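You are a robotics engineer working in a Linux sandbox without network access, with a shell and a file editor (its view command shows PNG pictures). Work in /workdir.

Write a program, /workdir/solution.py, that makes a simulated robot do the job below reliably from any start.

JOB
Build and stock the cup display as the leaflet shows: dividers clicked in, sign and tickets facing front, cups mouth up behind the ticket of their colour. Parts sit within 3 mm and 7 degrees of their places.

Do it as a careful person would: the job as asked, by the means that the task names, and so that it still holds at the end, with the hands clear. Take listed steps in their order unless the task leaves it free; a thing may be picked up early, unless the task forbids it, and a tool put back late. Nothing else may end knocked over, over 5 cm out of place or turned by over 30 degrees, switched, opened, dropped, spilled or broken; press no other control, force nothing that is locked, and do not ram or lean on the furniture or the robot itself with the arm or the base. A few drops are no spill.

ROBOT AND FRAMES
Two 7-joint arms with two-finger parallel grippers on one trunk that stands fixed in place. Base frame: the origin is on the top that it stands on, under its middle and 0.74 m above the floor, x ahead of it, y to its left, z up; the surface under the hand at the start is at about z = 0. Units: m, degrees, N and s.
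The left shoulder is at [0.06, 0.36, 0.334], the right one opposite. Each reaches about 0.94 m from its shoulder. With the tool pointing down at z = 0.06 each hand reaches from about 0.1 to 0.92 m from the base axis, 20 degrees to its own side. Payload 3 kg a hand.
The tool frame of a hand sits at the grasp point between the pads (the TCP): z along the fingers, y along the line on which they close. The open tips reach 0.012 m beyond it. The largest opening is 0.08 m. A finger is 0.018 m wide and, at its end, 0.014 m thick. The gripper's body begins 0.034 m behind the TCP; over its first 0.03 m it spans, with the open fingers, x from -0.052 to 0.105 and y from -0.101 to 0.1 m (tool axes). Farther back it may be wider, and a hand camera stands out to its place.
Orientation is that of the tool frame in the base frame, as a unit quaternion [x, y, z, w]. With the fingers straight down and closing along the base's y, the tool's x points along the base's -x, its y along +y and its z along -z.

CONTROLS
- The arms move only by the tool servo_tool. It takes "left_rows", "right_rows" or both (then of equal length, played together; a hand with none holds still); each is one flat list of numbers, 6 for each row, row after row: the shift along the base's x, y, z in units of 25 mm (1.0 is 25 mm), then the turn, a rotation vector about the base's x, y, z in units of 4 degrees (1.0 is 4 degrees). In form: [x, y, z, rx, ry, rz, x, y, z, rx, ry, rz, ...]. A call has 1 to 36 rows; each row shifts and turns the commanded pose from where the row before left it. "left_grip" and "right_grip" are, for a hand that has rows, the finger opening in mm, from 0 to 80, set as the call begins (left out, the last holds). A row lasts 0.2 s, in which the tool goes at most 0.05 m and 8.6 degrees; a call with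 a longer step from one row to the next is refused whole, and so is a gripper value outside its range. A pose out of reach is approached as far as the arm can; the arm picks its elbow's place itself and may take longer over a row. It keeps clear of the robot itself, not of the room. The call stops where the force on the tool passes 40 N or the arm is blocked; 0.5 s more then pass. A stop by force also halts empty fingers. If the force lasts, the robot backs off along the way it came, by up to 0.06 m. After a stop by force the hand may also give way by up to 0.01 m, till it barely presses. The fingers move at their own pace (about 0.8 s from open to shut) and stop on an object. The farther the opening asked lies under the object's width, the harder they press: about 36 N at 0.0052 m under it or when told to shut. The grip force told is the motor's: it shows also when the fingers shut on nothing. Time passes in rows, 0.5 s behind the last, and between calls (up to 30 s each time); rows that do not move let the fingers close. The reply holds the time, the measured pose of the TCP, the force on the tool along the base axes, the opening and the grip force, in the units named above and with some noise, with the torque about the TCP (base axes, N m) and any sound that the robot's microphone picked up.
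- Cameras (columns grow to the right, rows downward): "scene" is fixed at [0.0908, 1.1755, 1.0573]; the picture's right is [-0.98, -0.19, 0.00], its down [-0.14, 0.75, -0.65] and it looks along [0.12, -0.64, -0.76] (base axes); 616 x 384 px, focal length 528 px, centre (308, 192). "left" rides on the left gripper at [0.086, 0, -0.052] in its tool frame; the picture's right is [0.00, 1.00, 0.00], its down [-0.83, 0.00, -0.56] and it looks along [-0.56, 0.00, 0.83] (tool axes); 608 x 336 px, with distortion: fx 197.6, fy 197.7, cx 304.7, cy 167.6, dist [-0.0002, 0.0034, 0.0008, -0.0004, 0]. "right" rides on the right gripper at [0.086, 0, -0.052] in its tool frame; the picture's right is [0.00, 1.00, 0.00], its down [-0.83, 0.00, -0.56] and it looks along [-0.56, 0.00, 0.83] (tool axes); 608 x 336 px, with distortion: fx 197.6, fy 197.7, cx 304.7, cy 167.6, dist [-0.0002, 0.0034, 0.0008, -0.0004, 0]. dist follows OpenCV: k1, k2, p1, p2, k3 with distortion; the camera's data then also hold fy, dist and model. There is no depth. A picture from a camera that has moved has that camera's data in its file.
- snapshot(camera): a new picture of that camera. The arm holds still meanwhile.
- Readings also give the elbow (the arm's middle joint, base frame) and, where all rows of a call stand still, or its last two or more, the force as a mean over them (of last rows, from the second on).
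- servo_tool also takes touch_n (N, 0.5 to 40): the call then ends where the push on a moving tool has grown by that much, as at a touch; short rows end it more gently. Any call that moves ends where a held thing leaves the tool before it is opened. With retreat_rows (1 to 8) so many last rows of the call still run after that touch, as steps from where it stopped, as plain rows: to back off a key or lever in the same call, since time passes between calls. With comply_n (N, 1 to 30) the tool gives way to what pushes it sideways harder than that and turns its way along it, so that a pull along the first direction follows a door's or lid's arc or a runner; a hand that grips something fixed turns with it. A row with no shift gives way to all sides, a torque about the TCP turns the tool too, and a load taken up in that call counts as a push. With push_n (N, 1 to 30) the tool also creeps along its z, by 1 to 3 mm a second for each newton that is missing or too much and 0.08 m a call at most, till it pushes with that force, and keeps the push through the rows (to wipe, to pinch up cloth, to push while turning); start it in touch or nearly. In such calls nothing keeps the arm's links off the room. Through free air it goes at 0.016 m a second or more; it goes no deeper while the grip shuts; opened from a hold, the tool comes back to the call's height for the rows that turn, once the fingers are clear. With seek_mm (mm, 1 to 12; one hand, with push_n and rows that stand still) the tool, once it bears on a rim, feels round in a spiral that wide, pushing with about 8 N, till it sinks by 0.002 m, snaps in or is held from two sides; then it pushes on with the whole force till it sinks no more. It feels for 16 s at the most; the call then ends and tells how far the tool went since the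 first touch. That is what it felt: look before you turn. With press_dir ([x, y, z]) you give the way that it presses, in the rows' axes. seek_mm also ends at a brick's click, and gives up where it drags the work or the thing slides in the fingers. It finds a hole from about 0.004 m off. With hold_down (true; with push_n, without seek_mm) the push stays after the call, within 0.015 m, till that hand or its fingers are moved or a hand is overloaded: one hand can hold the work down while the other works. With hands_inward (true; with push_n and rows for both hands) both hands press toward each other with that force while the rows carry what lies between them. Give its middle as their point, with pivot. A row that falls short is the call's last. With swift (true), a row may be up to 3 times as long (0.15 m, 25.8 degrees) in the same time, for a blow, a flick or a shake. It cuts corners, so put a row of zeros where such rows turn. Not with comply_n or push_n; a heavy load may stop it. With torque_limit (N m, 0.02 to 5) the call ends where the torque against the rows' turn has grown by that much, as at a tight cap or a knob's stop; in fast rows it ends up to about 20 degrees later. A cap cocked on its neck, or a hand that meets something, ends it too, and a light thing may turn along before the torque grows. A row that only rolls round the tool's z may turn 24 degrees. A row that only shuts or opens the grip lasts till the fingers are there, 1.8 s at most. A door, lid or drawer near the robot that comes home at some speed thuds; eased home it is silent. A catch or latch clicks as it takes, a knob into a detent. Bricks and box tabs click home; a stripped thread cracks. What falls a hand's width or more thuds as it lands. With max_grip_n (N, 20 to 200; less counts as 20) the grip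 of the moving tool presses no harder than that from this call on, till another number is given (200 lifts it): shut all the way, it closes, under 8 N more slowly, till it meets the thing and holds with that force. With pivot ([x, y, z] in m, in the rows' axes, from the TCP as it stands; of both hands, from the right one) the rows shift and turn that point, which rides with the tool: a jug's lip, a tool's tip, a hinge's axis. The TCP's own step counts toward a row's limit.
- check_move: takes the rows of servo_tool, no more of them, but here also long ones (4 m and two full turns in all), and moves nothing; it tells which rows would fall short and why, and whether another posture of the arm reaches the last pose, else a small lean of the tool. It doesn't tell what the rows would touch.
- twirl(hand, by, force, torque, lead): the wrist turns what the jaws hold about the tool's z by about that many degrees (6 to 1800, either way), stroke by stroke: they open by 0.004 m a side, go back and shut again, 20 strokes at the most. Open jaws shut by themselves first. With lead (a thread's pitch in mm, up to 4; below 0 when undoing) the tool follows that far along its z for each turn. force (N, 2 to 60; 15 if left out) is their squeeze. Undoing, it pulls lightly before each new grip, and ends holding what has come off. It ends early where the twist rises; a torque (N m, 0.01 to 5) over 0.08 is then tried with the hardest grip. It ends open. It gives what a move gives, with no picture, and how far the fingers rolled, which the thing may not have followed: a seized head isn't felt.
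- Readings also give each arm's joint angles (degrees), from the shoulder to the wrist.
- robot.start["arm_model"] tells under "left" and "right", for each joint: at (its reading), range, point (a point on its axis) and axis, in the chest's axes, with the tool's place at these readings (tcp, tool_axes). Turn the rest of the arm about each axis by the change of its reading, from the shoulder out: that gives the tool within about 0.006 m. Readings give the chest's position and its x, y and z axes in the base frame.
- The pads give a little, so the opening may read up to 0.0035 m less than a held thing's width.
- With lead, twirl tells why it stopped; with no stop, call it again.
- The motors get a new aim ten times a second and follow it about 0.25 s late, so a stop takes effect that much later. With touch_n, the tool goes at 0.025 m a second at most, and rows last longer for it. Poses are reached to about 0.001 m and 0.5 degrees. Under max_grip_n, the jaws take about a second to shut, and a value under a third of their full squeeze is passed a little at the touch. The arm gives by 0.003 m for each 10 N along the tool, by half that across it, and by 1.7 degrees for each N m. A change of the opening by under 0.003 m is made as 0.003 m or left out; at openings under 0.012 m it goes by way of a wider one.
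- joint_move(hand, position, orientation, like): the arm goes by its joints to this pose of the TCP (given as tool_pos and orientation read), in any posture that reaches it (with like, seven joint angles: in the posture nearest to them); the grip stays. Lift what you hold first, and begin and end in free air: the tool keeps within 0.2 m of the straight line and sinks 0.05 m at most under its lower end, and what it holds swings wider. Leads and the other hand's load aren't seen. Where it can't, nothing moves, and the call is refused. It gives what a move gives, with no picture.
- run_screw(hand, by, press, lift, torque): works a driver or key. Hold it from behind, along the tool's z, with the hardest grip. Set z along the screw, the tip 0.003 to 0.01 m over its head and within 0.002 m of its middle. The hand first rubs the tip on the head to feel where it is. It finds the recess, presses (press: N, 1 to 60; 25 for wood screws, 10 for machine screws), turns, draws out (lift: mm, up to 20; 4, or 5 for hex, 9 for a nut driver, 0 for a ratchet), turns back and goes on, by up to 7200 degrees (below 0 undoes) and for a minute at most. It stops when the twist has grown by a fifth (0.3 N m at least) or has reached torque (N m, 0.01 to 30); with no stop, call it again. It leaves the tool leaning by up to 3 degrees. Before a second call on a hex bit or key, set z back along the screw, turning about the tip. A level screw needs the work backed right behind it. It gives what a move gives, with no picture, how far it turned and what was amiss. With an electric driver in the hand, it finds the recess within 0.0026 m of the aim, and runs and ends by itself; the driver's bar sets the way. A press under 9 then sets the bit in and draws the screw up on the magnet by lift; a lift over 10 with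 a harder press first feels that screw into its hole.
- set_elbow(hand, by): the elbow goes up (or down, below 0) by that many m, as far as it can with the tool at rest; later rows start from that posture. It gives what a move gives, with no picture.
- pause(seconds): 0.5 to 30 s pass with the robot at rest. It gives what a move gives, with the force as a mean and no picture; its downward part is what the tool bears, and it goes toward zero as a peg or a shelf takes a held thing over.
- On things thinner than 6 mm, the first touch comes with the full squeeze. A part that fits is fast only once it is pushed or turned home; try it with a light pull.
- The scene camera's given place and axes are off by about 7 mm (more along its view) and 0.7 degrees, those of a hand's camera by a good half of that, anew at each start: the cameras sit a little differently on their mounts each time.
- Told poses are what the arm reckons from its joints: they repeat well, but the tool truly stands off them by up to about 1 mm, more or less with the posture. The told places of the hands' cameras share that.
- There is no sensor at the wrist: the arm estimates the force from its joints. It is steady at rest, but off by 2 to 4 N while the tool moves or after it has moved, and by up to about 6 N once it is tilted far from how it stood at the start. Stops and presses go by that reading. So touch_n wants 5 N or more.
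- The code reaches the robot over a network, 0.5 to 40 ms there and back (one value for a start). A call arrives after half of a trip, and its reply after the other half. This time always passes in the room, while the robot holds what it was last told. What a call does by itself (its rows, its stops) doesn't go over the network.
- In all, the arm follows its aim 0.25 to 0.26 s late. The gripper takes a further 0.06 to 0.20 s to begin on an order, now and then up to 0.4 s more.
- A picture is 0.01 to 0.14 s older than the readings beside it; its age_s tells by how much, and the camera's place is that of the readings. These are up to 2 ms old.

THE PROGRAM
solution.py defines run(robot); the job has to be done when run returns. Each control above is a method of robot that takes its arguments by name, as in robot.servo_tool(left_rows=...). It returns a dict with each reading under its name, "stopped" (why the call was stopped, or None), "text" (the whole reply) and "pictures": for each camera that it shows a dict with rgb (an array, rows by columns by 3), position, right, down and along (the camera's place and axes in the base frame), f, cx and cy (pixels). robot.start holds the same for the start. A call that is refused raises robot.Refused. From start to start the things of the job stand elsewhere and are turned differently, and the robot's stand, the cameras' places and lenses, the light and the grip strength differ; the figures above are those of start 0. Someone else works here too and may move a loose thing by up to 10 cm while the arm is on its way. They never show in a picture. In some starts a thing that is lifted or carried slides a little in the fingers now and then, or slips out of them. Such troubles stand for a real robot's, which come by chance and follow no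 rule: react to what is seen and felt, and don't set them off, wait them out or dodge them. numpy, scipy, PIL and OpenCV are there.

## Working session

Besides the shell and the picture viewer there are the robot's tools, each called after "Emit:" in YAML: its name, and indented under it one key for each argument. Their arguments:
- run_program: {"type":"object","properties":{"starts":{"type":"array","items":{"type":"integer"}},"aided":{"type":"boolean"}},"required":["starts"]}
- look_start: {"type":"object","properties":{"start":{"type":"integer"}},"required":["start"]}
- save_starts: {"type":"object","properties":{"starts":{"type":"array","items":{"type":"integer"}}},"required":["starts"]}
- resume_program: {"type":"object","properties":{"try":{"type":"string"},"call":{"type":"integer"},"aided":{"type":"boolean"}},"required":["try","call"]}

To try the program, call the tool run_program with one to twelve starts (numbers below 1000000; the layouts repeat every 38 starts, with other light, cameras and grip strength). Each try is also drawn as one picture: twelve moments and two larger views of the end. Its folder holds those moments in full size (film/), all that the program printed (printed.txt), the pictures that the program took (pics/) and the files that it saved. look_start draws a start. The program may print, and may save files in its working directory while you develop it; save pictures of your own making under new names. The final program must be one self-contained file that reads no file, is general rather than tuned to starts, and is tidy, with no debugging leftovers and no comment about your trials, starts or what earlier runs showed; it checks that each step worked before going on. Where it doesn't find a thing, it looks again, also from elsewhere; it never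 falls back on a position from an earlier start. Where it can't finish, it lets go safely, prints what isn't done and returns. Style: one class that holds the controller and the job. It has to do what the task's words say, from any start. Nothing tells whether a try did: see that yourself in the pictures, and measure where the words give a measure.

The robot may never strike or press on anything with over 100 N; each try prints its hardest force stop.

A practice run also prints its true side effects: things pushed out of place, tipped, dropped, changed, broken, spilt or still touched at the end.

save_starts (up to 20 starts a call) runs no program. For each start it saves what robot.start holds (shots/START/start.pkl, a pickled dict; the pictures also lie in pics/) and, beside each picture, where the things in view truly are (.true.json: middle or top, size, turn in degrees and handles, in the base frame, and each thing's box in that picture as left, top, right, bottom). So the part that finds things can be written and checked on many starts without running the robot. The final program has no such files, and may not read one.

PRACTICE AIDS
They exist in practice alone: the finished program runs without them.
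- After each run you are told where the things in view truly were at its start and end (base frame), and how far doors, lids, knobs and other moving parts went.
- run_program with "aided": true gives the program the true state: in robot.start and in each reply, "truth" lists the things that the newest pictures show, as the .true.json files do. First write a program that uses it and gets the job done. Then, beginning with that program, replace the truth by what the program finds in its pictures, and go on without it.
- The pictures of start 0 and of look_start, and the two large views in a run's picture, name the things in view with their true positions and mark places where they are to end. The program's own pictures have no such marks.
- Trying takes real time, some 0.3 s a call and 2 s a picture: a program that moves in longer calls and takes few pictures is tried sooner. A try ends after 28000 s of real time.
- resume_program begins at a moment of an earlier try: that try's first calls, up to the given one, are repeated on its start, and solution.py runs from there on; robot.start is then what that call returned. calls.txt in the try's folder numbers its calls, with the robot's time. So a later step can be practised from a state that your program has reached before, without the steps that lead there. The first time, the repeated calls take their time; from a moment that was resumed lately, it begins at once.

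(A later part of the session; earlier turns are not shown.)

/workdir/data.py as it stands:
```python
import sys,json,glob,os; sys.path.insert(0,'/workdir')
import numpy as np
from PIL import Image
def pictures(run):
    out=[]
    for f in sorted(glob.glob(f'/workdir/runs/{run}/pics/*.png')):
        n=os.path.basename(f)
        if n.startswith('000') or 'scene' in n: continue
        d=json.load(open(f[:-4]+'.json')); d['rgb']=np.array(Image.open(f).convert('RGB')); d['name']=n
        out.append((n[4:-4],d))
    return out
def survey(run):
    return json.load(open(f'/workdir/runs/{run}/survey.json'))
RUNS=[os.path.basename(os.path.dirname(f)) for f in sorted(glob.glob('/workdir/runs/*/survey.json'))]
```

```bash
cd /workdir && for s in 14 19 12; do echo "=== $s"; grep -v "^    feel\|^    along\|^    press" runs/034_start$s/log.txt | grep -v "^  seen\|placed.*True $" | cut -c1-200 | head -48; done
```

```text
=== 14
SURVEY tray [302.  130.1] 0.02 missing [] maxerr 1.1 unmatched 1 fixtures 103 lying 0 78s 147r
[78s 148r] divider  [348.4 460.2] l w4 lean12 at[25,0,14] op20 to [302.1  25.1] side1 c1.6
[147s 235r] divider  [310.3 417.7] l w4 lean24 at[25,0,14] op20 to [302.1  95.1] side1 c1.5
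[202s 315r] divider  [277.9 311.5] r w4 lean0 at[25,0,14] op20 to [302.  165.1] side1 c0.9
[258s 401r] divider  [317.  377.1] r w4 lean0 at[25,0,14] op20 to [302.  235.1] side1 c0.5
[312s 474r] stop  [192.6 -55.1] r w5 lean0 at[0,0,18] op21 to [226.  200.1] side-1 c1.2
[354s 532r] stop  [ 184.3 -122.9] r w5 lean24 at[0,0,18] op21 to [226.  130.1] side-1 c1.5
    SLID -12.4
[392s 586r] stop  [ 175.7 -190.5] l w5 lean0 at[0,0,18] op21 to [226.1  60.1] side-1 c1.4
[438s 662r] ticket green [146.4 -47.9] l w52 lean0 at[0,0,17] op54 to [204.1  60.1] side-1 c2.5
  ! l [145.1 -48.2  52.9] e [0. 0. 0.] [0. 0. 0.] F [-1 -1  1] w 53.8 stopped in row 4 (left hand): the force on the tool changed by as much as was asked; the commanded pose now li 
[488s 731r] ticket yellow [ 128.2 -183.2] l w52 lean35 at[0,0,17] op54 to [204.  130.1] side-1 c4.5
  RECOVER 499s RuntimeError: the left arm refused a move  [('l', array([ 129.5, -169.4,  122.4]), np.float64(54.2))]
    missing []
[570s 841r] ticket yellow [ 128.5 -183.4] l w52 lean35 at[0,0,20] op54 to [204.  130.1] side1 c4.9
  RECOVER 585s RuntimeError: the left arm refused a move  [('l', array([ 224.4, -166.1,  159. ]), np.float64(53.8))]
    missing []
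[652s 946r] ticket yellow [ 128.7 -184.2] l w52 lean30 at[0,-4,17] op54 to [204.  130.1] side1 c5.2
  RECOVER 669s RuntimeError: the left arm refused a move  [('l', array([ 181.2, -178. ,  128.1]), np.float64(53.8))]
    missing []
[737s 1049r] ticket yellow [ 128.4 -183.9] l w52 lean30 at[0,-4,17] op54 to [204.  130.1] side-1 c5.3
GIVE UP ticket the left arm refused a move
[755s 1063r] cup red [ 451.2 -253.7] r w3 lean8 at[-7,26,29] op15 to [267.  200.1] side0 c0.9
[794s 1110r] cup yellow [ 335.2 -249.7] r w3 lean8 at[19,19,29] op15 to [267.  130.1] side0 c1.0
[826s 1155r] cup green [349.8 -51.5] l w3 lean8 at[-7,26,29] op15 to [267.1  60.1] side0 c1.0
[862s 1209r] cup red [ 349.6 -139.5] l w3 lean8 at[-7,26,29] op15 to [337.  200.1] side0 c0.8
[897s 1259r] cup yellow [474.6 -34.7] l w3 lean8 at[-7,26,29] op15 to [337.  130.1] side0 c0.6
[931s 1312r] cup green [ 449.6 -156.7] l w3 lean8 at[-7,26,29] op15 to [337.1  60.1] side0 c0.5
[966s 1362r] sign  [512.5 379.6] l w4 lean0 at[-70,0,60] op20 to [383.  130.1] side-1 c0.4
end 1019.0 1449 placed 15
=== 19
SURVEY tray [301.6 130. ] 0.06 missing [] maxerr 1.2 unmatched 1 fixtures 94 lying 1 80s 144r
[80s 151r] divider  [268.  371.5] r w4 lean0 at[25,0,14] op20 to [301.7  25. ] side1 c1.1
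[152s 239r] divider  [255.8 416. ] l w4 lean24 at[25,0,14] op20 to [301.7  95. ] side1 c2.5
[213s 323r] divider  [212.9 483. ] l w4 lean36 at[25,0,14] op20 to [301.6 165. ] side1 c2.4
[273s 411r] divider  [220.  325.7] r w46 lean96 at[45,-9,-1] op60 -> w4 lean0 at[-25,0,14] op20 to [301.5 235. ] side-1 c0.9
  ! l [350.3  28.9 370.6] e [0. 0. 0.] [0. 0. 0.] F [ 2  1 -1] w 20.0 stopped in row 12 (left hand): the force on the tool changed by as much as was asked; the commanded pose now l 
  RECOVER 314s RuntimeError: the left hand missed the divider in the other hand  [('r', array([416.1, -13.8, 385.9]), np.float64(45.0))]
    missing []
[348s 500r] divider  [219.2 326.1] r w46 lean96 at[45,-9,-1] op60 -> w4 lean0 at[-15,0,14] op20 to [301.5 235. ] side-1 c0.9
  ! l [359.5  27.  373.9] e [0. 0. 0.] [0. 0. 0.] F [ 0  1 -2] w 20.3 stopped in row 13 (left hand): the force on the tool changed by as much as was asked; the commanded pose now l 
  RECOVER 388s RuntimeError: the left hand missed the divider in the other hand  [('r', array([417.2, -14.6, 384.5]), np.float64(45.0))]
    missing []
[421s 584r] divider  [218.9 325. ] r w46 lean96 at[45,-9,-1] op60 -> w4 lean0 at[-15,0,14] op20 to [301.5 235. ] side-1 c0.9
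  ! l [358.7  26.5 374. ] e [0. 0. 0.] [0. 0. 0.] F [ 1  1 -2] w 20.0 stopped in row 12 (left hand): the force on the tool changed by as much as was asked; the commanded pose now l 
  RECOVER 460s RuntimeError: the left hand missed the divider in the other hand  [('r', array([417.1, -13.6, 384.5]), np.float64(45.0))]
    missing []
[494s 677r] divider  [217.1 325. ] r w46 lean96 at[45,-9,-1] op60 -> w4 lean0 at[-15,0,14] op20 to [301.5 235. ] side-1 c1.0
  ! l [360.   26.7 373.3] e [0. 0. 0.] [0. 0. 0.] F [ 2  2 -2] w 19.8 stopped in row 12 (left hand): the force on the tool changed by as much as was asked; the commanded pose now l 
GIVE UP divider the left hand missed the divider in the other hand
[534s 721r] stop  [247.9 -78.2] r w5 lean12 at[0,0,18] op21 to [225.6 200. ] side-1 c1.3
  ! r [246.8 -80.9  95.3] e [0. 0. 0.] [0. 0. 0.] F [-1 -1  2] w 45.0 stopped in row 1 (right hand): the force on the tool changed by as much as was asked; the commanded pose now l 
  RECOVER 548s RuntimeError: the right hand missed a stop  [('r', array([246.5, -81. , 154.8]), np.float64(45.0))]
GIVE UP stop the right arm was stopped on its way
[555s 752r] ticket red [ 174.3 -115.9] r w5 lean0 at[0,0,13] op21 to [203.6 199.9] side1 c1.8
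  ! r [ 174.3 -115.1   52.6] e [0. 0. 0.] [0. 0. 0.] F [-1  0  4] w 45.0 stopped in row 9 (right hand): the force on the tool changed by as much as was asked; the commanded pose now l 
  RECOVER 572s RuntimeError: the right hand missed a ticket  [('r', array([ 174. , -115.6,  115.9]), np.float64(45.0))]
  ! r [ 174.  -115.2  160.1] e [0. 0. 0.] [0. 0. 0.] F [0 0 1] w 45.0  ['right hand out of reach, approached as far as the arm can: row 1 (row 1: joint 5, 6 at its']
    truth divider None [227. 323.   4.] (88.0, 96) off 9.8 now 0.3
    missing []
[609s 841r] ticket green [206.4 -55.1] r w5 lean0 at[0,0,13] op21 to [203.7  59.9] side1 c1.6
  RECOVER 654s RuntimeError: the ticket jams in its slot  [('r', array([203.6,  60.5,  45.8]), np.float64(4.4))]
    missing ['ticket']
[738s 1017r] ticket red [ 173.6 -116. ] r w5 lean0 at[0,0,13] op21 to [203.6 199.9] side1 c2.0
[802s 1094r] ticket yellow [ 142.1 -175.4] r w5 lean0 at[0,0,13] op21 to [203.6 129.9] side1 c2.2
  RECOVER 851s RuntimeError: no way to bring a ticket to its place  [('r', array([202.9, 130.7,  97. ]), np.float64(13.5))]
    truth ticket green [272. 200.  24.] (180.0, 0) off 68.4 now 68.4
    missing ['ticket']
GIVE UP ticket no way to bring a ticket to its place
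[921s 1256r] cup red [ 355.5 -141.9] r w3 lean8 at[-7,26,29] op15 to [266.6 200. ] side0 c0.8
  ! r [240.6 207.9 101.3] e [0. 0. 0.] [0. 0. 0.] F [0 2 5] w 2.9 stopped in row 6 (right hand): the force on the tool changed by as much as was asked; the commanded pose now l 
  RECOVER 950s RuntimeError: the part met something above its place stopped in row 6 (right hand): the force on the tool changed by as much as was asked; the  [('r', array([240.6, 207.9, 101.3]), np.f
    truth ticket green [272. 200.  24.] (-180.0, 0) off 68.4 now 68.4
    missing ['stop', 'ticket']
[1030s 1395r] cup red [ 354.8 -141.4] r w3 lean8 at[-7,26,29] op15 to [266.6 200. ] side0 c0.8
  ! r [247.7 219.8 100.8] e [0. 0. 0.] [0. 0. 0.] F [0 1 3] w 2.9 stopped in row 6 (right hand): the force on the tool changed by as much as was asked; the commanded pose now l 
  RECOVER 1060s RuntimeError: the part met something above its place stopped in row 6 (right hand): the force on the tool changed by as much as was asked; the  [('r', array([247.7, 219.8, 100.8]), np.
    truth stop None [248. -78.  30.] (-118.0, 0) off 1000 now 1000
    truth stop None [ 216. -138.   30.] (-118.0, 0) off 1000 now 1000
=== 12
SURVEY tray [302.1  29.6] -0.16 missing [] maxerr 1.3 unmatched 1 fixtures 78 lying 2 78s 147r
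[78s 147r] divider  [275.4 257.2] r w4 lean0 at[-25,0,14] op20 to [301.8 -75.4] side-1 c1.2
[150s 237r] divider  [258.5 201.9] r w4 lean0 at[25,0,14] op20 to [302.   -5.4] side1 c0.7
[203s 310r] divider  [292.  295.7] r w46 lean96 at[45,-9,-1] op60 -> w4 lean0 at[-25,0,14] op20 to [302.2  64.6] side-1 c0.9
[277s 413r] divider  [212.4 375.1] r w46 lean96 at[-45,-9,-1] op60 -> w4 lean0 at[25,0,14] op20 to [302.4 134.6] side1 c1.0
  RECOVER 316s RuntimeError: the left hand missed the divider in the other hand  [('r', array([335.5, -12.5, 357.1]), np.float64(45.3))]
    missing []
[352s 502r] divider  [213.  375.7] r w46 lean96 at[-45,-9,-1] op60 -> w4 lean0 at[25,0,14] op20 to [302.4 134.6] side1 c1.0
  ! r [256.1 367.2  83.5] e [0. 0. 0.] [0. 0. 0.] F [-1  0  0] w 0.0 stopped in row 2 (right hand): the held thing left the tool; the commanded pose is now the measured one 
  RECOVER 372s RuntimeError: a divider slipped out of the right hand stopped in row 2 (right hand): the held thing left the tool; the commanded pose is now the [('r', array([256.1, 367.2,  83.5]), np.
    missing []
[390s 541r] divider  [224.3 381.6] r w46 lean96 at[-45,-9,-1] op60 -> w4 lean0 at[25,0,14] op20 to [302.4 134.6] side1 c1.1
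  ! r [269.1 374.9  20.2] e [0. 0. 0.] [0. 0. 0.] F [-1 -1  0] w 59.8 stopped in row 12 (right hand): the force on the tool changed by as much as was asked; the commanded pose now  
  RECOVER 408s RuntimeError: the right hand missed a divider  [('r', array([269.4, 374.3,  94. ]), np.float64(59.8))]
    missing []
[432s 583r] divider  [307.2 405.4] l w46 lean96 at[-45,-8,0] op60 -> w4 lean0 at[25,0,14] op20 to [302.4 134.6] side1 c2.1
[524s 703r] stop  [ 238.8 -239.7] l w5 lean0 at[0,0,18] op21 to [226.3  99.8] side-1 c1.8
    SLID -15.0
[567s 758r] stop  [ 245.2 -172.5] l w5 lean0 at[0,0,18] op21 to [226.1  29.8] side-1 c1.2
[606s 822r] stop  [ 232.4 -307.4] l w52 lean10 at[0,4,24] op64 to [225.9 -40.2] side-1 c2.2
[646s 884r] ticket green [ 197.6 -167.9] l w52 lean0 at[0,0,17] op54 to [203.9 -40.2] side1 c1.7
[689s 942r] ticket yellow [ 184.6 -301.9] l w52 lean35 at[0,0,17] op54 to [204.1  29.8] side-1 c3.6
    SLID -4.5
  RECOVER 732s RuntimeError: a ticket is not where it was let go  [('l', array([203.9,  28.9, 112.4]), np.float64(55.4))]
    truth ticket yellow [204.  29.  30.] (-90.0, 15) off 6.1 now 69.4
    missing ['ticket']
  RECOVER 797s RuntimeError: no way to bring a ticket to its place  [('r', array([ 470.8, -100.6,  291. ]), np.float64(80.0))]
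    truth ticket yellow [204.  29.  30.] (-90.0, 15) off 69.4 now 69.4
    missing ['ticket']
  RECOVER 870s RuntimeError: no way to bring a ticket to its place  [('r', array([471. , -99.8, 291.1]), np.float64(80.0))]
    truth ticket yellow [204.  29.  30.] (-90.0, 15) off 69.4 now 69.4
    missing ['ticket']
GIVE UP ticket no way to bring a ticket to its place
[938s 1242r] cup red [ 313.6 -240. ] l w3 lean8 at[19,19,29] op15 to [267.3  99.7] side0 c1.1
[975s 1286r] cup yellow [ 450.2 -100.1] l w3 lean8 at[-7,26,29] op15 to [267.1  29.7] side0 c0.5
[1007s 1333r] cup green [ 336.5 -150.6] l w3 lean8 at[-7,26,29] op15 to [266.9 -40.3] side0 c0.4
[1040s 1380r] cup red [ 457.1 -337.1] l w3 lean8 at[-7,26,29] op15 to [337.3  99.5] side0 c0.6
[1074s 1430r] cup yellow [ 359.4 -331.2] l w3 lean8 at[-7,26,29] op15 to [337.1  29.5] side0 c0.5
[1107s 1473r] cup green [ 435.5 -225.7] l w3 lean8 at[-7,26,29] op15 to [336.9 -40.5] side0 c0.4
[1140s 1517r] sign  [426.4 319.2] r w4 lean0 at[-70,0,60] op20 to [383.1  29.3] side-1 c0.8
end 1208.5 1605 placed 15
```

```bash
cd /workdir; grep -rn -i "refus" runs/*/log.txt | cut -c1-330 | grep -v RECOVER | head -12
```

```text
runs/015_start5/log.txt:2:0.5 [  21.   12.   46. -144.   78.  177.   35.] [295.8  70.1 143.1] REFUSED it found no way there; nothing moved
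runs/015_start5/log.txt:3:0.45 [  17.   11.   50. -145.   86.  180.   36.] [300.9  48.8 140.2] REFUSED it found no way there; nothing moved
runs/015_start5/log.txt:4:0.55 [  26.   12.   42. -143.   70.  174.   35.] [288.1  88.8 145.4] REFUSED it found no way there; nothing moved
runs/015_start5/log.txt:7:0.75 [  44.   13.   26. -139.   38.  163.   32.] [247.3 133.6 144.4] REFUSED it found no way there; nothing moved
runs/015_start5/log.txt:8:1 [  66.   14.    5. -134.   -2.  148.   28.] [227.1 130.5 132.2] REFUSED it found no way there; nothing moved
runs/016_start5/log.txt:25:back [ -23.    9.   88. -155.  158.  206.   43.] [ 190.5 -158.8  128.2] REFUSED it found no way there; nothing moved
runs/016_start5/log.txt:26:back free [ -23.    9.   88. -155.  158.  206.   43.] [ 190.5 -158.8  128.2] REFUSED it found no way there; nothing moved
runs/016_start5/log.txt:29:start high [ -23.  -16.   88. -140.  158.  196.   43.] [316.4 -33.3 215.5] REFUSED it found no way there; nothing moved
runs/034_start14/log.txt:80:GIVE UP ticket the left arm refused a move
```

```bash
cd /workdir && for s in 0 3 4 6 11; do echo "=== $s"; grep -v "^    feel\|^    along" runs/034_start$s/log.txt | grep -v "^  seen\|^\[" | grep -v "placed \(div\|stop\|cup\).*True $" | cut -c1-170 | head -48; done
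```

```text
=== 0
SURVEY tray [302.4 329.9] -0.04 missing [] maxerr 1.8 unmatched 1 fixtures 157 lying 0 77s 148r
    press 66.4 [-7  1 22] ['heard: snap']
    press 66.9 [-4 -2 21] ['heard: snap']
    press 65.9 [-3 -2 21] ['heard: snap']
    press 66.6 [-7 -4 24] ['heard: snap']
  placed ticket [0.0,0.3,0.0] y0 t0 fit [0. 0. 0.] share 0.61 True 
  placed ticket [0.0,0.4,0.0] y0 t0 fit [0. 0. 0.] share 0.58 True 
    SLID -4.0
  RECOVER 603s RuntimeError: a ticket is not where it was let go  [('r', array([203.3, 398.2, 113.8]), np.float64(55.4))]
    truth ticket red [204. 400.  30.] (-90.0, 15) off 6.0 now 70.3
    missing ['ticket']
  RECOVER 676s RuntimeError: no way to bring a ticket to its place  [('r', array([ 471.2, -100.3,  291.2]), np.float64(80.1))]
    truth ticket red [204. 400.  30.] (-90.0, 15) off 70.3 now 70.3
    missing ['ticket']
  RECOVER 746s RuntimeError: no way to bring a ticket to its place  [('r', array([ 471.3, -100. ,  291.1]), np.float64(80.1))]
    truth ticket red [204. 400.  30.] (-90.0, 15) off 70.3 now 70.3
    missing ['ticket']
GIVE UP ticket no way to bring a ticket to its place
  ! l [540.8  49.8 138.5] e [0. 0. 0.] [0. 0. 0.] F [-2 -2  1] w 0.0 stopped in row 3 (left hand): the held thing left the tool; the commanded pose is now the measured on
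  RECOVER 954s RuntimeError: a cup slipped out of the left hand stopped in row 3 (left hand): the held thing left the tool; the commanded pose is now the  [('l', array([5
    truth ticket red [204. 400.  30.] (-90.0, 15) off 70.3 now 70.3
    truth cup red [541.  75.  30.] (-88.0, 0) off 101.6 now 1.0
    missing ['ticket']
  placed sign [0.2,2.4,0.0] y0 t1 fit [-0.2  1.8 -0. ] share 0.10 True 
end 1201.4 1626 placed 16
=== 3
SURVEY tray [301.9 130. ] -0.04 missing [] maxerr 1.6 unmatched 1 fixtures 99 lying 1 78s 149r
    press 64.4 [-3  5 18] ['heard: snap']
    press 63.9 [-2 -6 17] ['heard: snap']
  RECOVER 256s RuntimeError: the divider jams in its slot  [('r', array([327.5, 165.4,  50.9]), np.float64(3.5))]
    missing []
    press 64.9 [-3 -1 12] 
    press 63.8 [-5 -6 19] ['heard: snap']
    SLID 2.4
    press 64.5 [ 1 -2  2] ['heard: snap']
  placed ticket [-0.0,-0.1,0.0] y0 t0 fit [0. 0. 0.] share 0.47 True 
  placed ticket [-0.9,-1.0,0.0] y0 t0 fit [0. 0. 0.] share 0.86 True 
  placed ticket [-0.0,-0.1,0.0] y0 t2 fit [0. 0. 0.] share 0.56 True 
  placed ticket [-0.0,-1.0,0.0] y0 t0 fit [0. 0. 0.] share 0.54 True 
  placed sign [-0.9,1.9,0.0] y0 t2 fit [-0.3  1.5 -0. ] share 0.05 True 
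end 1020.3 1448 placed 17
=== 4
SURVEY tray [302.1 -20.2] 0.00 missing [] maxerr 1.1 unmatched 1 fixtures 59 lying 0 75s 132r
    press 64.3 [-1  0  1] ['heard: snap']
    press 64.1 [-1 -3 18] ['heard: snap']
    press 64.1 [-3 -3 15] ['heard: snap']
    press 64.1 [-4 -7 17] ['heard: snap']
  placed ticket [0.2,1.1,0.0] y-0 t0 fit [0. 0. 0.] share 0.56 True 
  placed ticket [0.2,0.1,0.0] y-0 t0 fit [0. 0. 0.] share 0.55 True 
  placed ticket [0.2,0.1,0.0] y-0 t0 fit [0. 0. 0.] share 0.53 True 
  placed sign [0.2,2.1,0.0] y-0 t1 fit [ 0.1  2.  -0. ] share 0.07 True 
end 829.9 1149 placed 17
=== 6
SURVEY tray [302.3 -69.9] 0.04 missing [] maxerr 1.2 unmatched 1 fixtures 38 lying 1 79s 130r
    press 65.3 [-2  0 13] 
    press 64.2 [-4  7 19] ['heard: snap']
    press 65.8 [-5 -5 20] ['heard: snap']
    press 64.4 [-3 -3 18] ['heard: snap']
    press 64.4 [-6  5 15] ['heard: snap']
  ! l [ 209.7 -262.4   52.6] e [0. 0. 0.] [0. 0. 0.] F [-1  0  1] w 54.4 stopped in row 5 (left hand): the force on the tool changed by as much as was asked; the commande
  placed ticket [-0.0,-0.6,0.0] y-0 t0 fit [0. 0. 0.] share 0.49 True 
    SLID 2.0
  placed ticket [-0.0,0.3,0.0] y-0 t0 fit [0. 0. 0.] share 0.52 True 
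  placed ticket [-0.0,0.3,0.0] y-0 t0 fit [0. 0. 0.] share 0.51 True 
  placed sign [0.9,2.3,0.0] y-0 t1 fit [ 0.4  1.  -0. ] share 0.09 True 
end 877.8 1239 placed 17
=== 11
SURVEY tray [301.9 229.9] -0.00 missing [] maxerr 1.5 unmatched 0 fixtures 130 lying 0 82s 145r
    press 66.7 [-4  1 17] ['heard: snap']
    press 66.7 [-4  2 23] ['heard: snap']
    press 67.0 [ 0 -1 22] ['heard: snap']
    press 67.1 [-4  4 22] ['heard: snap']
  placed ticket [0.1,-0.1,0.0] y0 t0 fit [0. 0. 0.] share 0.70 True 
  placed ticket [0.1,-0.1,0.0] y0 t0 fit [0. 0. 0.] share 0.91 True 
    SLID -2.8
  placed ticket [-3.9,-0.1,6.0] y0 t16 fit [0. 0. 0.] share 0.36 True BAD
  placed sign [0.1,1.9,0.0] y0 t2 fit [-0.5  1.9 -0. ] share 0.04 True 
end 906.8 1322 placed 17
```

```bash
cd /workdir && for s in 0 1 11 12; do echo "=== $s"; awk '/^\[.*ticket/{buf=$0; next} /^\[/{buf=""} buf!=""{buf=buf"\n"$0} /SLID/&&buf!=""{print buf; buf=""}' runs/034_start$s/log.txt | cut -c1-170; done; echo; echo good; grep -A9 "^\[.*ticket" runs/034_start4/log.txt | cut -c1-150 | head -30
```

```text
=== 0
[563s 820r] ticket red [172.7  65.2] r w52 lean25 at[0,0,17] op64 to [204.4 400. ] side-1 c2.3
  seen ticket [-0.5,1.1,0.0] y1 t0 share 0.59
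    feel True [ 4.4 -0.5 -4. ] [(0.1, 5)]
    feel False [-2.9  0.2  4.5] []
    along False [2.  0.5 3.8]
    feel True [2.5 0.  3.6] [(0.1, 5)]
    SLID -4.0
=== 1
[737s 1025r] ticket red [157.1  25.4] r w52 lean25 at[0,0,17] op64 to [204.3 400.1] side-1 c2.3
  seen ticket [-1.6,1.7,0.0] y-0 t0 share 0.58
    feel True [ 4.7 -0.3 -4.6] [(0.1, 5)]
    feel False [-3.6  0.5  4.5] []
    along False [2.  0.1 3. ]
    feel True [2.4 0.  5.4] [(0.2, 5)]
    SLID -4.6
=== 11
[579s 859r] ticket red [112.5  91.5] r w52 lean15 at[0,0,17] op64 to [203.9 299.9] side-1 c2.2
  seen ticket [1.5,0.5,0.0] y1 t0 share 0.58
    feel True [ 4.3 -0.1 -2.8] [(0.1, 4)]
    feel False [-2.   0.2  4.2] []
    along False [2.1 0.3 3.1]
    feel True [ 1.5 -0.1  3.8] [(0.1, 5)]
    SLID -2.8
=== 12
[689s 942r] ticket yellow [ 184.6 -301.9] l w52 lean35 at[0,0,17] op54 to [204.1  29.8] side-1 c3.6
  seen ticket [-0.4,0.8,0.0] y1 t0 share 0.55
    feel True [ 4.5  0.1 -4.5] [(0.4, 6)]
    feel False [-3.6 -0.1  4.1] []
    along False [1.8 0.4 3.7]
    feel True [ 1.3 -0.   5.9] [(0.2, 7)]
    SLID -4.5

good
[434s 615r] ticket green [ 190.5 -229.9] l w52 lean0 at[0,0,17] op54 to [204.1 -90.2] side1 c1.6
  seen ticket [-0.3,0.0,0.0] y-0 t0 share 0.62
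    feel True [ 4.6 -0.2  1.5] [(0.1, 6)]
    feel False [-3.   0.3  4.6] []
    along False [0.8 0.6 4. ]
    feel False [0.3 0.3 8. ] []
  placed ticket [0.2,1.1,0.0] y-0 t0 fit [0. 0. 0.] share 0.56 True 
[474s 666r] ticket yellow [ 201.6 -364.3] l w52 lean25 at[0,0,17] op54 to [204.1 -20.2] side1 c2.6
  seen ticket [-0.1,0.7,0.0] y-0 t0 share 0.56
    feel True [ 5.1 -0.2  1.7] [(0.2, 10)]
    feel False [-3.6 -0.3  3.9] []
    along False [ 0.7 -0.1  3.6]
    feel False [ 0.7 -0.1  7.1] []
  placed ticket [0.2,0.1,0.0] y-0 t0 fit [0. 0. 0.] share 0.55 True 
[516s 726r] ticket red [ 196.9 -297. ] l w52 lean15 at[0,0,17] op64 to [204.1  49.8] side1 c2.7
  seen ticket [1.0,-0.0,0.0] y-0 t0 share 0.66
    feel True [5.  0.1 0.9] [(0.2, 11)]
    feel False [-3.3  0.3  4.8] []
    along False [0.5 0.5 4.9]
    feel False [0.7 0.3 7. ] []
  placed ticket [0.2,0.1,0.0] y-0 t0 fit [0. 0. 0.] share 0.53 True 
[556s 782r] cup red [ 349.7 -290.3] l w3 lean8 at[-7,26,29] op15 to [267.1  49.8] side0 c0.7
  seen cup [0.0,-0.1,0.0] y0 t0 share 0.86
    feel True left 4.9 [(0.3, 9)]
```

```bash
cd /workdir && grep -A3 "^\[699s" runs/034_start8/log.txt | cut -c1-170; for s in 3 11; do grep -A3 "^\[.*ticket.*side0" runs/034_start$s/log.txt | cut -c1-170; done; grep -A16 "^\[.*divider" runs/034_start3/log.txt | sed -n '/^\[20\|^\[19\|^\[21/,/RECOVER/p' | cut -c1-170 | head -16; ls runs/034_start19/film | head -20; grep -c . runs/034_start19/calls.txt; grep -h "hardest" runs/034_start{3,4}/printed.txt; cat plantest.py mock.py
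```

```text
[699s 989r] ticket yellow [102.6 109.7] r w5 lean12 at[0,0,13] op21 to [271.7 360.1] side0 c6.2
  seen ticket [-0.6,-0.4,0.0] y-0 t0 share 0.69
    feel True left 3.3 [(0.0, 3)]
  RECOVER 739s RuntimeError: a ticket is not where it was let go  [('r', array([271.4, 360.1,  96.9]), np.float64(13.5))]
[629s 919r] ticket yellow [  95.9 -181.5] l w5 lean12 at[0,0,13] op21 to [331.9  60. ] side0 c2.8
  seen ticket [-2.1,-0.1,0.0] y-0 t0 share 0.80
    feel True left 3.7 [(0.2, 6)]
  placed ticket [-0.9,-1.0,0.0] y0 t0 fit [0. 0. 0.] share 0.86 True 
[218s 340r] divider  [276. 359.] r w4 lean0 at[25,0,14] op20 to [301.9 165. ] side1 c0.6
  seen divider [-0.1,0.6,0.0] y-0 t0 share 0.63
    feel True [5.1 0.5 0.3] [(0.2, 5)]
    feel False [-3.4 -0.6  4.4] []
    along False [ 0.4 -0.6  4.7]
    feel True [0.5 0.5 4.9] [(0.0, 6)]
  RECOVER 256s RuntimeError: the divider jams in its slot  [('r', array([327.5, 165.4,  50.9]), np.float64(3.5))]
00_0s.png
01_34s.png
02_97s.png
03_139s.png
04_200s.png
05_314s.png
06_436s.png
07_668s.png
08_794s.png
09_932s.png
10_1157s.png
11_1339s.png
973
import sys,json,time; sys.path.insert(0,'/workdir')
from solution import *
import solution as S, mock
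def load_truth(k):
    T={}
    for c in ['scene','left','right']:
        for t in json.load(open(f'/workdir/shots/{k}/pics/000_{c}.true.json'))['things']: T[(t['name'],tuple(t['centre']))]=t
    return list(T.values())
def tray_y(things):
    c=sorted((t for t in things if t.kind=='cup' and t.colour=='green'),key=lambda t:t.pose[0,3])[0]
    return .33+round((c.pose[1,3]-.148)/.05)*.05
verbose='-v' in sys.argv
for k in [int(a) for a in sys.argv[1:] if a.isdigit()]:
    m=mock.Mock(S,k); s=CupDisplay(m); s.fixtures=[TABLE,*WALLS]; s.things=complete(truth_things(load_truth(k))); y=tray_y(s.things)
    s.tray=thing('tray',planar(.302,y,0)); s.things.append(s.tray); s.places=places_in(s.tray.pose); s.park('left'); s.park('right'); t0=time.time()
    s.fixtures+=[solid(shift(.615,y+.1,.133)@turn('y',35.6)@shift(.05),(.06,.22,.17))]
    out=[]
    only=[a for a in sys.argv if a in SIZE]
    for kind in KIT:
        o=[]
        if only and kind not in only: s.things=[t for t in s.things if t.kind!=kind or list(KIT).index(kind)>list(KIT).index(only[0])]
        while (not only or kind in only) and any(t.kind==kind and not t.place for t in s.things):
            rack=[t for t in s.things if t.kind=='rack'][0]; d=kind in('stop','ticket') and s.plan_drag(rack)
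            if d: o.append(f'DRAG{mm(d.step[:2])}'); s.move_stand(rack,frame(d.step)@rack.pose)
            try: p=s.plan_next(kind)
            except RuntimeError as e:
                o.append('FAIL'); s.things=[t for t in s.things if t.kind!=kind or t.place]; break
            if verbose: print(desc(p),round(time.time()-t0))
            p.item.pose=p.leave.end; p.item.stand=None
            if any(p.place is q for q in s.places): p.place.item=p.item; p.item.place=p.place; o.append(('H' if p.meeting else '')+('e' if p.leave.hold.drop else '')+'%.1f'%p.cost)
            else: o.append('stand')
        for q in s.places:
            if q.kind==kind and not q.item and not (only and list(KIT).index(kind)>list(KIT).index(only[0])): q.item=thing(kind,q.pose,q.colour); q.item.place=q; s.things.append(q.item)
        out.append(kind[0]+':'+','.join(o))
    print(k,'y%.2f'%y,' '.join(out),'t',round(time.time()-t0),flush=True)
import pickle, numpy as np
from scipy.spatial.transform import Rotation
class Mock:
    class Refused(Exception): pass
    def __init__(s,S,start):
        s.S=S; s.start=pickle.load(open(f'/workdir/shots/{start}/start.pkl','rb')); s.st=dict(s.start); s.calls=0; s.jm=0
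        s.q={h:np.radians(S.READING_SIGN*np.array(s.st[h+'_joint angles'])+S.READING_ZERO) for h in S.HANDS}
    def out(s,stopped=None):
        S=s.S; s.st=dict(s.st); s.calls+=1
        for h in S.HANDS:
            T=S.tool_pose(h,s.q[h]); s.st[h+'_tool_pos']=T[:3,3]; s.st[h+'_orientation']=Rotation.from_matrix(T[:3,:3]).as_quat()
            s.st[h+'_joint angles']=(np.degrees(s.q[h])-S.READING_ZERO)*S.READING_SIGN
        s.st['stopped']=stopped; s.st['text']=''; return s.st
    def joint_move(s,hand,position,orientation,like):
        s.jm+=1; s.q[hand]=np.radians(s.S.READING_SIGN*np.array(like)+s.S.READING_ZERO); return s.out()
    def servo_tool(s,**k):
        S=s.S
        for h in S.HANDS:
            if h+'_grip' in k: s.st[h+'_width']=k[h+'_grip']/1000
            for r in np.reshape(k.get(h+'_rows',[]),(-1,6)):
                T=S.tool_pose(h,s.q[h]); T[:3,3]+=r[:3]*.025; T[:3,:3]=Rotation.from_rotvec(r[3:]*4,degrees=True).as_matrix()@T[:3,:3]
                s.q[h]=S.follow(h,s.q[h],T,1)[0][0]
        return s.out()
    def snapshot(s,camera): return s.out()
```

View /workdir/runs/034_start19/film/05_314s.png

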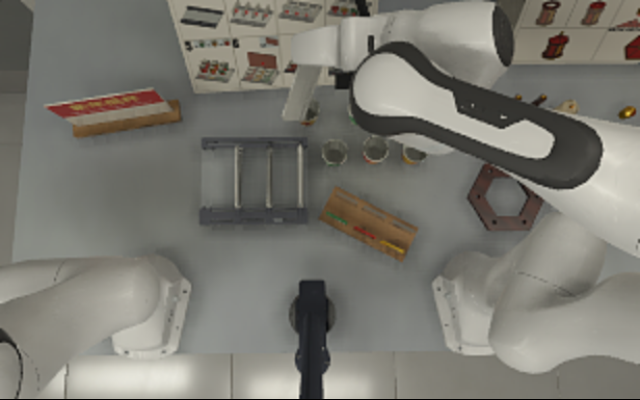

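```bash
cd /workdir && cat smoke.py hv.py sight.py ed.py build.sh; cat runs/034_start3/printed.txt | cut -c1-200; ls runs/034_start3
```

```text
"smoke.py run start: kinematic mock that replays the nearest recorded picture"
import sys,os,inspect; sys.path.insert(0,'/workdir')
import numpy as np, solution as S, mock, data
from sight import told
class M(mock.Mock):
    def snapshot(s,camera):
        T=S.tool_pose(camera,s.q[camera])@S.CAMERA
        d=min((d for h,d in s.P if h==camera),key=lambda d:np.abs(told(d)-T).sum()+int(d["name"].split("_")[0])*2e-4); '-v' in sys.argv and print(camera,T[:3,3].round(3),told(d)[:3,3].round(3),np.abs(told(d)-T).sum().round(3)); return {'pictures':{camera:d}}
    def servo_tool(s,**k):
        for h in S.HANDS:
            if k.get(h+'_grip')==0:
                f=next((f.frame for f in inspect.stack(0) if f.function=='grip'),None)
                if f: k[h+'_grip']=f.f_locals['hold'].width*1000
        s.st['time_s']+=1
        if k.get('touch_n')==5 and np.random.rand()<.3:
            return s.out('touch')
        r=super().servo_tool(**k); r['text']='heard: snap' if k.get('rest',1) and np.random.rand()<.3 else ''; return r
np.random.seed(1); os.makedirs('/workdir/tmp/smoke',exist_ok=True); os.chdir('/workdir/tmp/smoke')
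m=M(S,int(sys.argv[2])); m.P=data.pictures(sys.argv[1]); S.LIMIT=1e9; S.run(m)
from sight import *
import json
def entries(run,tag=None):
    M=json.load(open(f'/workdir/runs/{run}/meta.json')); P=list(pictures(run))
    P=P[-len(M):] if len(P)>len(M) else P
    out=[]
    for m,(h,d) in zip(M,P):
        if tag and m['tag'] not in tag: continue
        assert h==m['h']
        tool=np.array(m['tool']) if 'tool' in m else told(d)@inverse(CAMERA); mount=inverse(tool)@np.array(m['pose'])
        v=view_of(h,d,tool,mount,m['opening'],hand_spheres(m['opening'])); v.rgb=d['rgb']; v.name=d['name']; v.m=m; v.d=d; v.mount=mount
        v.truth=[thing(k,np.array(p),c) for k,c,p,r in m['truth']]
        v.things=[thing(k,np.array(p),c) for k,c,p,r in m['things']]
        for t,r in zip(v.things,m['things']): t.place=r[3]
        out.append(v)
    return out
from data import *
from solution import *
import solution as S
def told(d): return frame(d['position'],Rotation.from_matrix(np.array([d[n] for n in ('right','down','along')]).T).as_matrix())
def views_of(run,mounts=None):
    mounts=mounts or {h:CAMERA for h in HANDS}
    V=[]
    for h,d in pictures(run):
        v=view_of(h,d,told(d)@inverse(CAMERA),mounts[h],.08,hand_spheres(.08)); v.rgb=d['rgb']; v.name=d['name']; V.append(v)
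    return V
def overlay(v,sets,sc=2,crop=None,gain=1.5):
    im=cv2.resize(np.clip(v.rgb*gain,0,255).astype(np.uint8),None,fx=sc,fy=sc,interpolation=cv2.INTER_CUBIC); allp=[]
    for e,pose in sets:
        m=match(v,e,pose,.002)
        if not m: continue
        p=project(v,apply(pose,m.points)); allp.append(p)
        for q,n,w,o in zip(p,m.normals,m.weight,m.offset):
            t=n[::-1]*(1,-1)*.7; f=lambda a:tuple(np.round(((a+.5)*sc-.5)*16).astype(int))
            cv2.line(im,f(q-t),f(q+t),(0,255,0) if w>.4 and abs(o)<1.3 else (255,0,255),1,cv2.LINE_AA,4)
    if crop:
        c=np.vstack(allp).mean(0) if allp else np.array([304,168]); c=np.clip(c,np.array(crop)/2,np.array([608,336])-np.array(crop)/2)
        x,y=((c-np.array(crop)/2)*sc).astype(int); im=im[y:y+crop[1]*sc,x:x+crop[0]*sc]
    return im[::-1,::-1]
def save(ims,cols,name='/workdir/tmp/m.png'):
    ims=list(ims); ims+=[ims[0]*0]*(-len(ims)%cols)
    Image.fromarray(np.vstack([np.hstack(ims[i:i+cols]) for i in range(0,len(ims),cols)])).save(name)
import pickle
def cal(run):
    V=views_of(run); calibrated(V); e=looks('tray').edges
    c=candidates(V,e,(.1,-.6),(.6,.8),np.arange(-20,21,2),1); M,tray=calibrated(V,fitted(V,e,c[0][1])); return V,M,tray
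def line_offsets(samples):
    "samples: (view, edges, pose); mean outward offset in mm of each model line"
    acc={}
    for v,e,p in samples:
        m=match(v,e,p,.003)
        if not m: continue
        err,own,_=misfit(m,p); E=e[m.seen]
        for r,er,o,w in zip(E,err,own,m.weight):
            t=r[TANGENT]; key=tuple(((r[POINT]-t*dot(r[POINT],t))*1000).round(0)+0.)+tuple(np.abs(t).round(0))
            acc.setdefault(key,[]).append(np.r_[er,w,o[:3]])
    for k,a in sorted(acc.items()):
        a=np.array(a)
        if len(a)>20: print([int(x) for x in k],len(a),'w%.2f'%a[:,1].mean(),mm(robust_step(a[:,2:],a[:,0],a[:,1]/len(a)*30,np.full(3,.003**-2),np.zeros(3),1.)))
def sub(p,*pairs):
    p='/workdir/'+p; s=open(p).read()
    for a,b in pairs:
        if isinstance(a,tuple):
            i=s.index(a[0]); j=s.index(a[1],i) if a[1] else len(s); s=s[:i]+b+s[j:]
        else:
            assert s.count(a)==1,(p,a,s.count(a)); s=s.replace(a,b)
    open(p,'w').write(s)
#!/bin/bash
# build.sh [extra files] -> solution.py
cd /workdir; cat src/[a-y]_*.py "$@" > solution.py
Trying again: the divider jams in its slot.
calls.txt
film
film.png
log.txt
meta.json
pics
printed.txt
solution.py
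```

```bash
cd /workdir && grep -H "left the tool" runs/*/log.txt | grep -v RECOVER | cut -c1-150; grep -H "SLID" runs/*/log.txt | cut -c1-80; ls runs | sed 's/_start/ /' | awk '{a[$1]=a[$1]" "$2} END{for(k in a) print k,a[k]}' | sort | tail -14
```

```text
runs/028_start0/log.txt:  ! l [445.1 186.8  60.3] e [0. 0. 0.] [0. 0. 0.] F [-1 -2  2] w 52.3 stopped in row 1 (left hand): the held thing left the to
runs/028_start0/log.txt:  ! l [445.1 187.   60. ] e [0. 0. 0.] [0. 0. 0.] F [-1  1  3] w 49.7 stopped in row 1 (left hand): the held thing left the to
runs/034_start0/log.txt:  ! l [540.8  49.8 138.5] e [0. 0. 0.] [0. 0. 0.] F [-2 -2  1] w 0.0 stopped in row 3 (left hand): the held thing left the too
runs/034_start12/log.txt:  ! r [256.1 367.2  83.5] e [0. 0. 0.] [0. 0. 0.] F [-1  0  0] w 0.0 stopped in row 2 (right hand): the held thing left the t
runs/026_start6/log.txt:  held [-0.4  1.2 -3.9] (-90.0, 6) tilt 6 w 51.1 SLID
runs/030_start12/log.txt:  held [-1.2,-0.1,-11.1] y0 t6 tilt 7 w 3.2 SLID
runs/034_start0/log.txt:    SLID -4.0
runs/034_start1/log.txt:    SLID -4.6
runs/034_start11/log.txt:    SLID -2.8
runs/034_start12/log.txt:    SLID -15.0
runs/034_start12/log.txt:    SLID -4.5
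runs/034_start14/log.txt:    SLID -12.4
runs/034_start3/log.txt:    SLID 2.4
runs/034_start6/log.txt:    SLID 2.0
021  1
022  1
023  1
024  1
025  1
026  6
027  6
028  0
029  1 11 2 3 7 8
030  0 12 14 17 3 9
031  0 1 11 12 2 3 4 5 6 7 8 9
032  9
033  9
034  0 1 11 12 14 19 3 4 6 8
```

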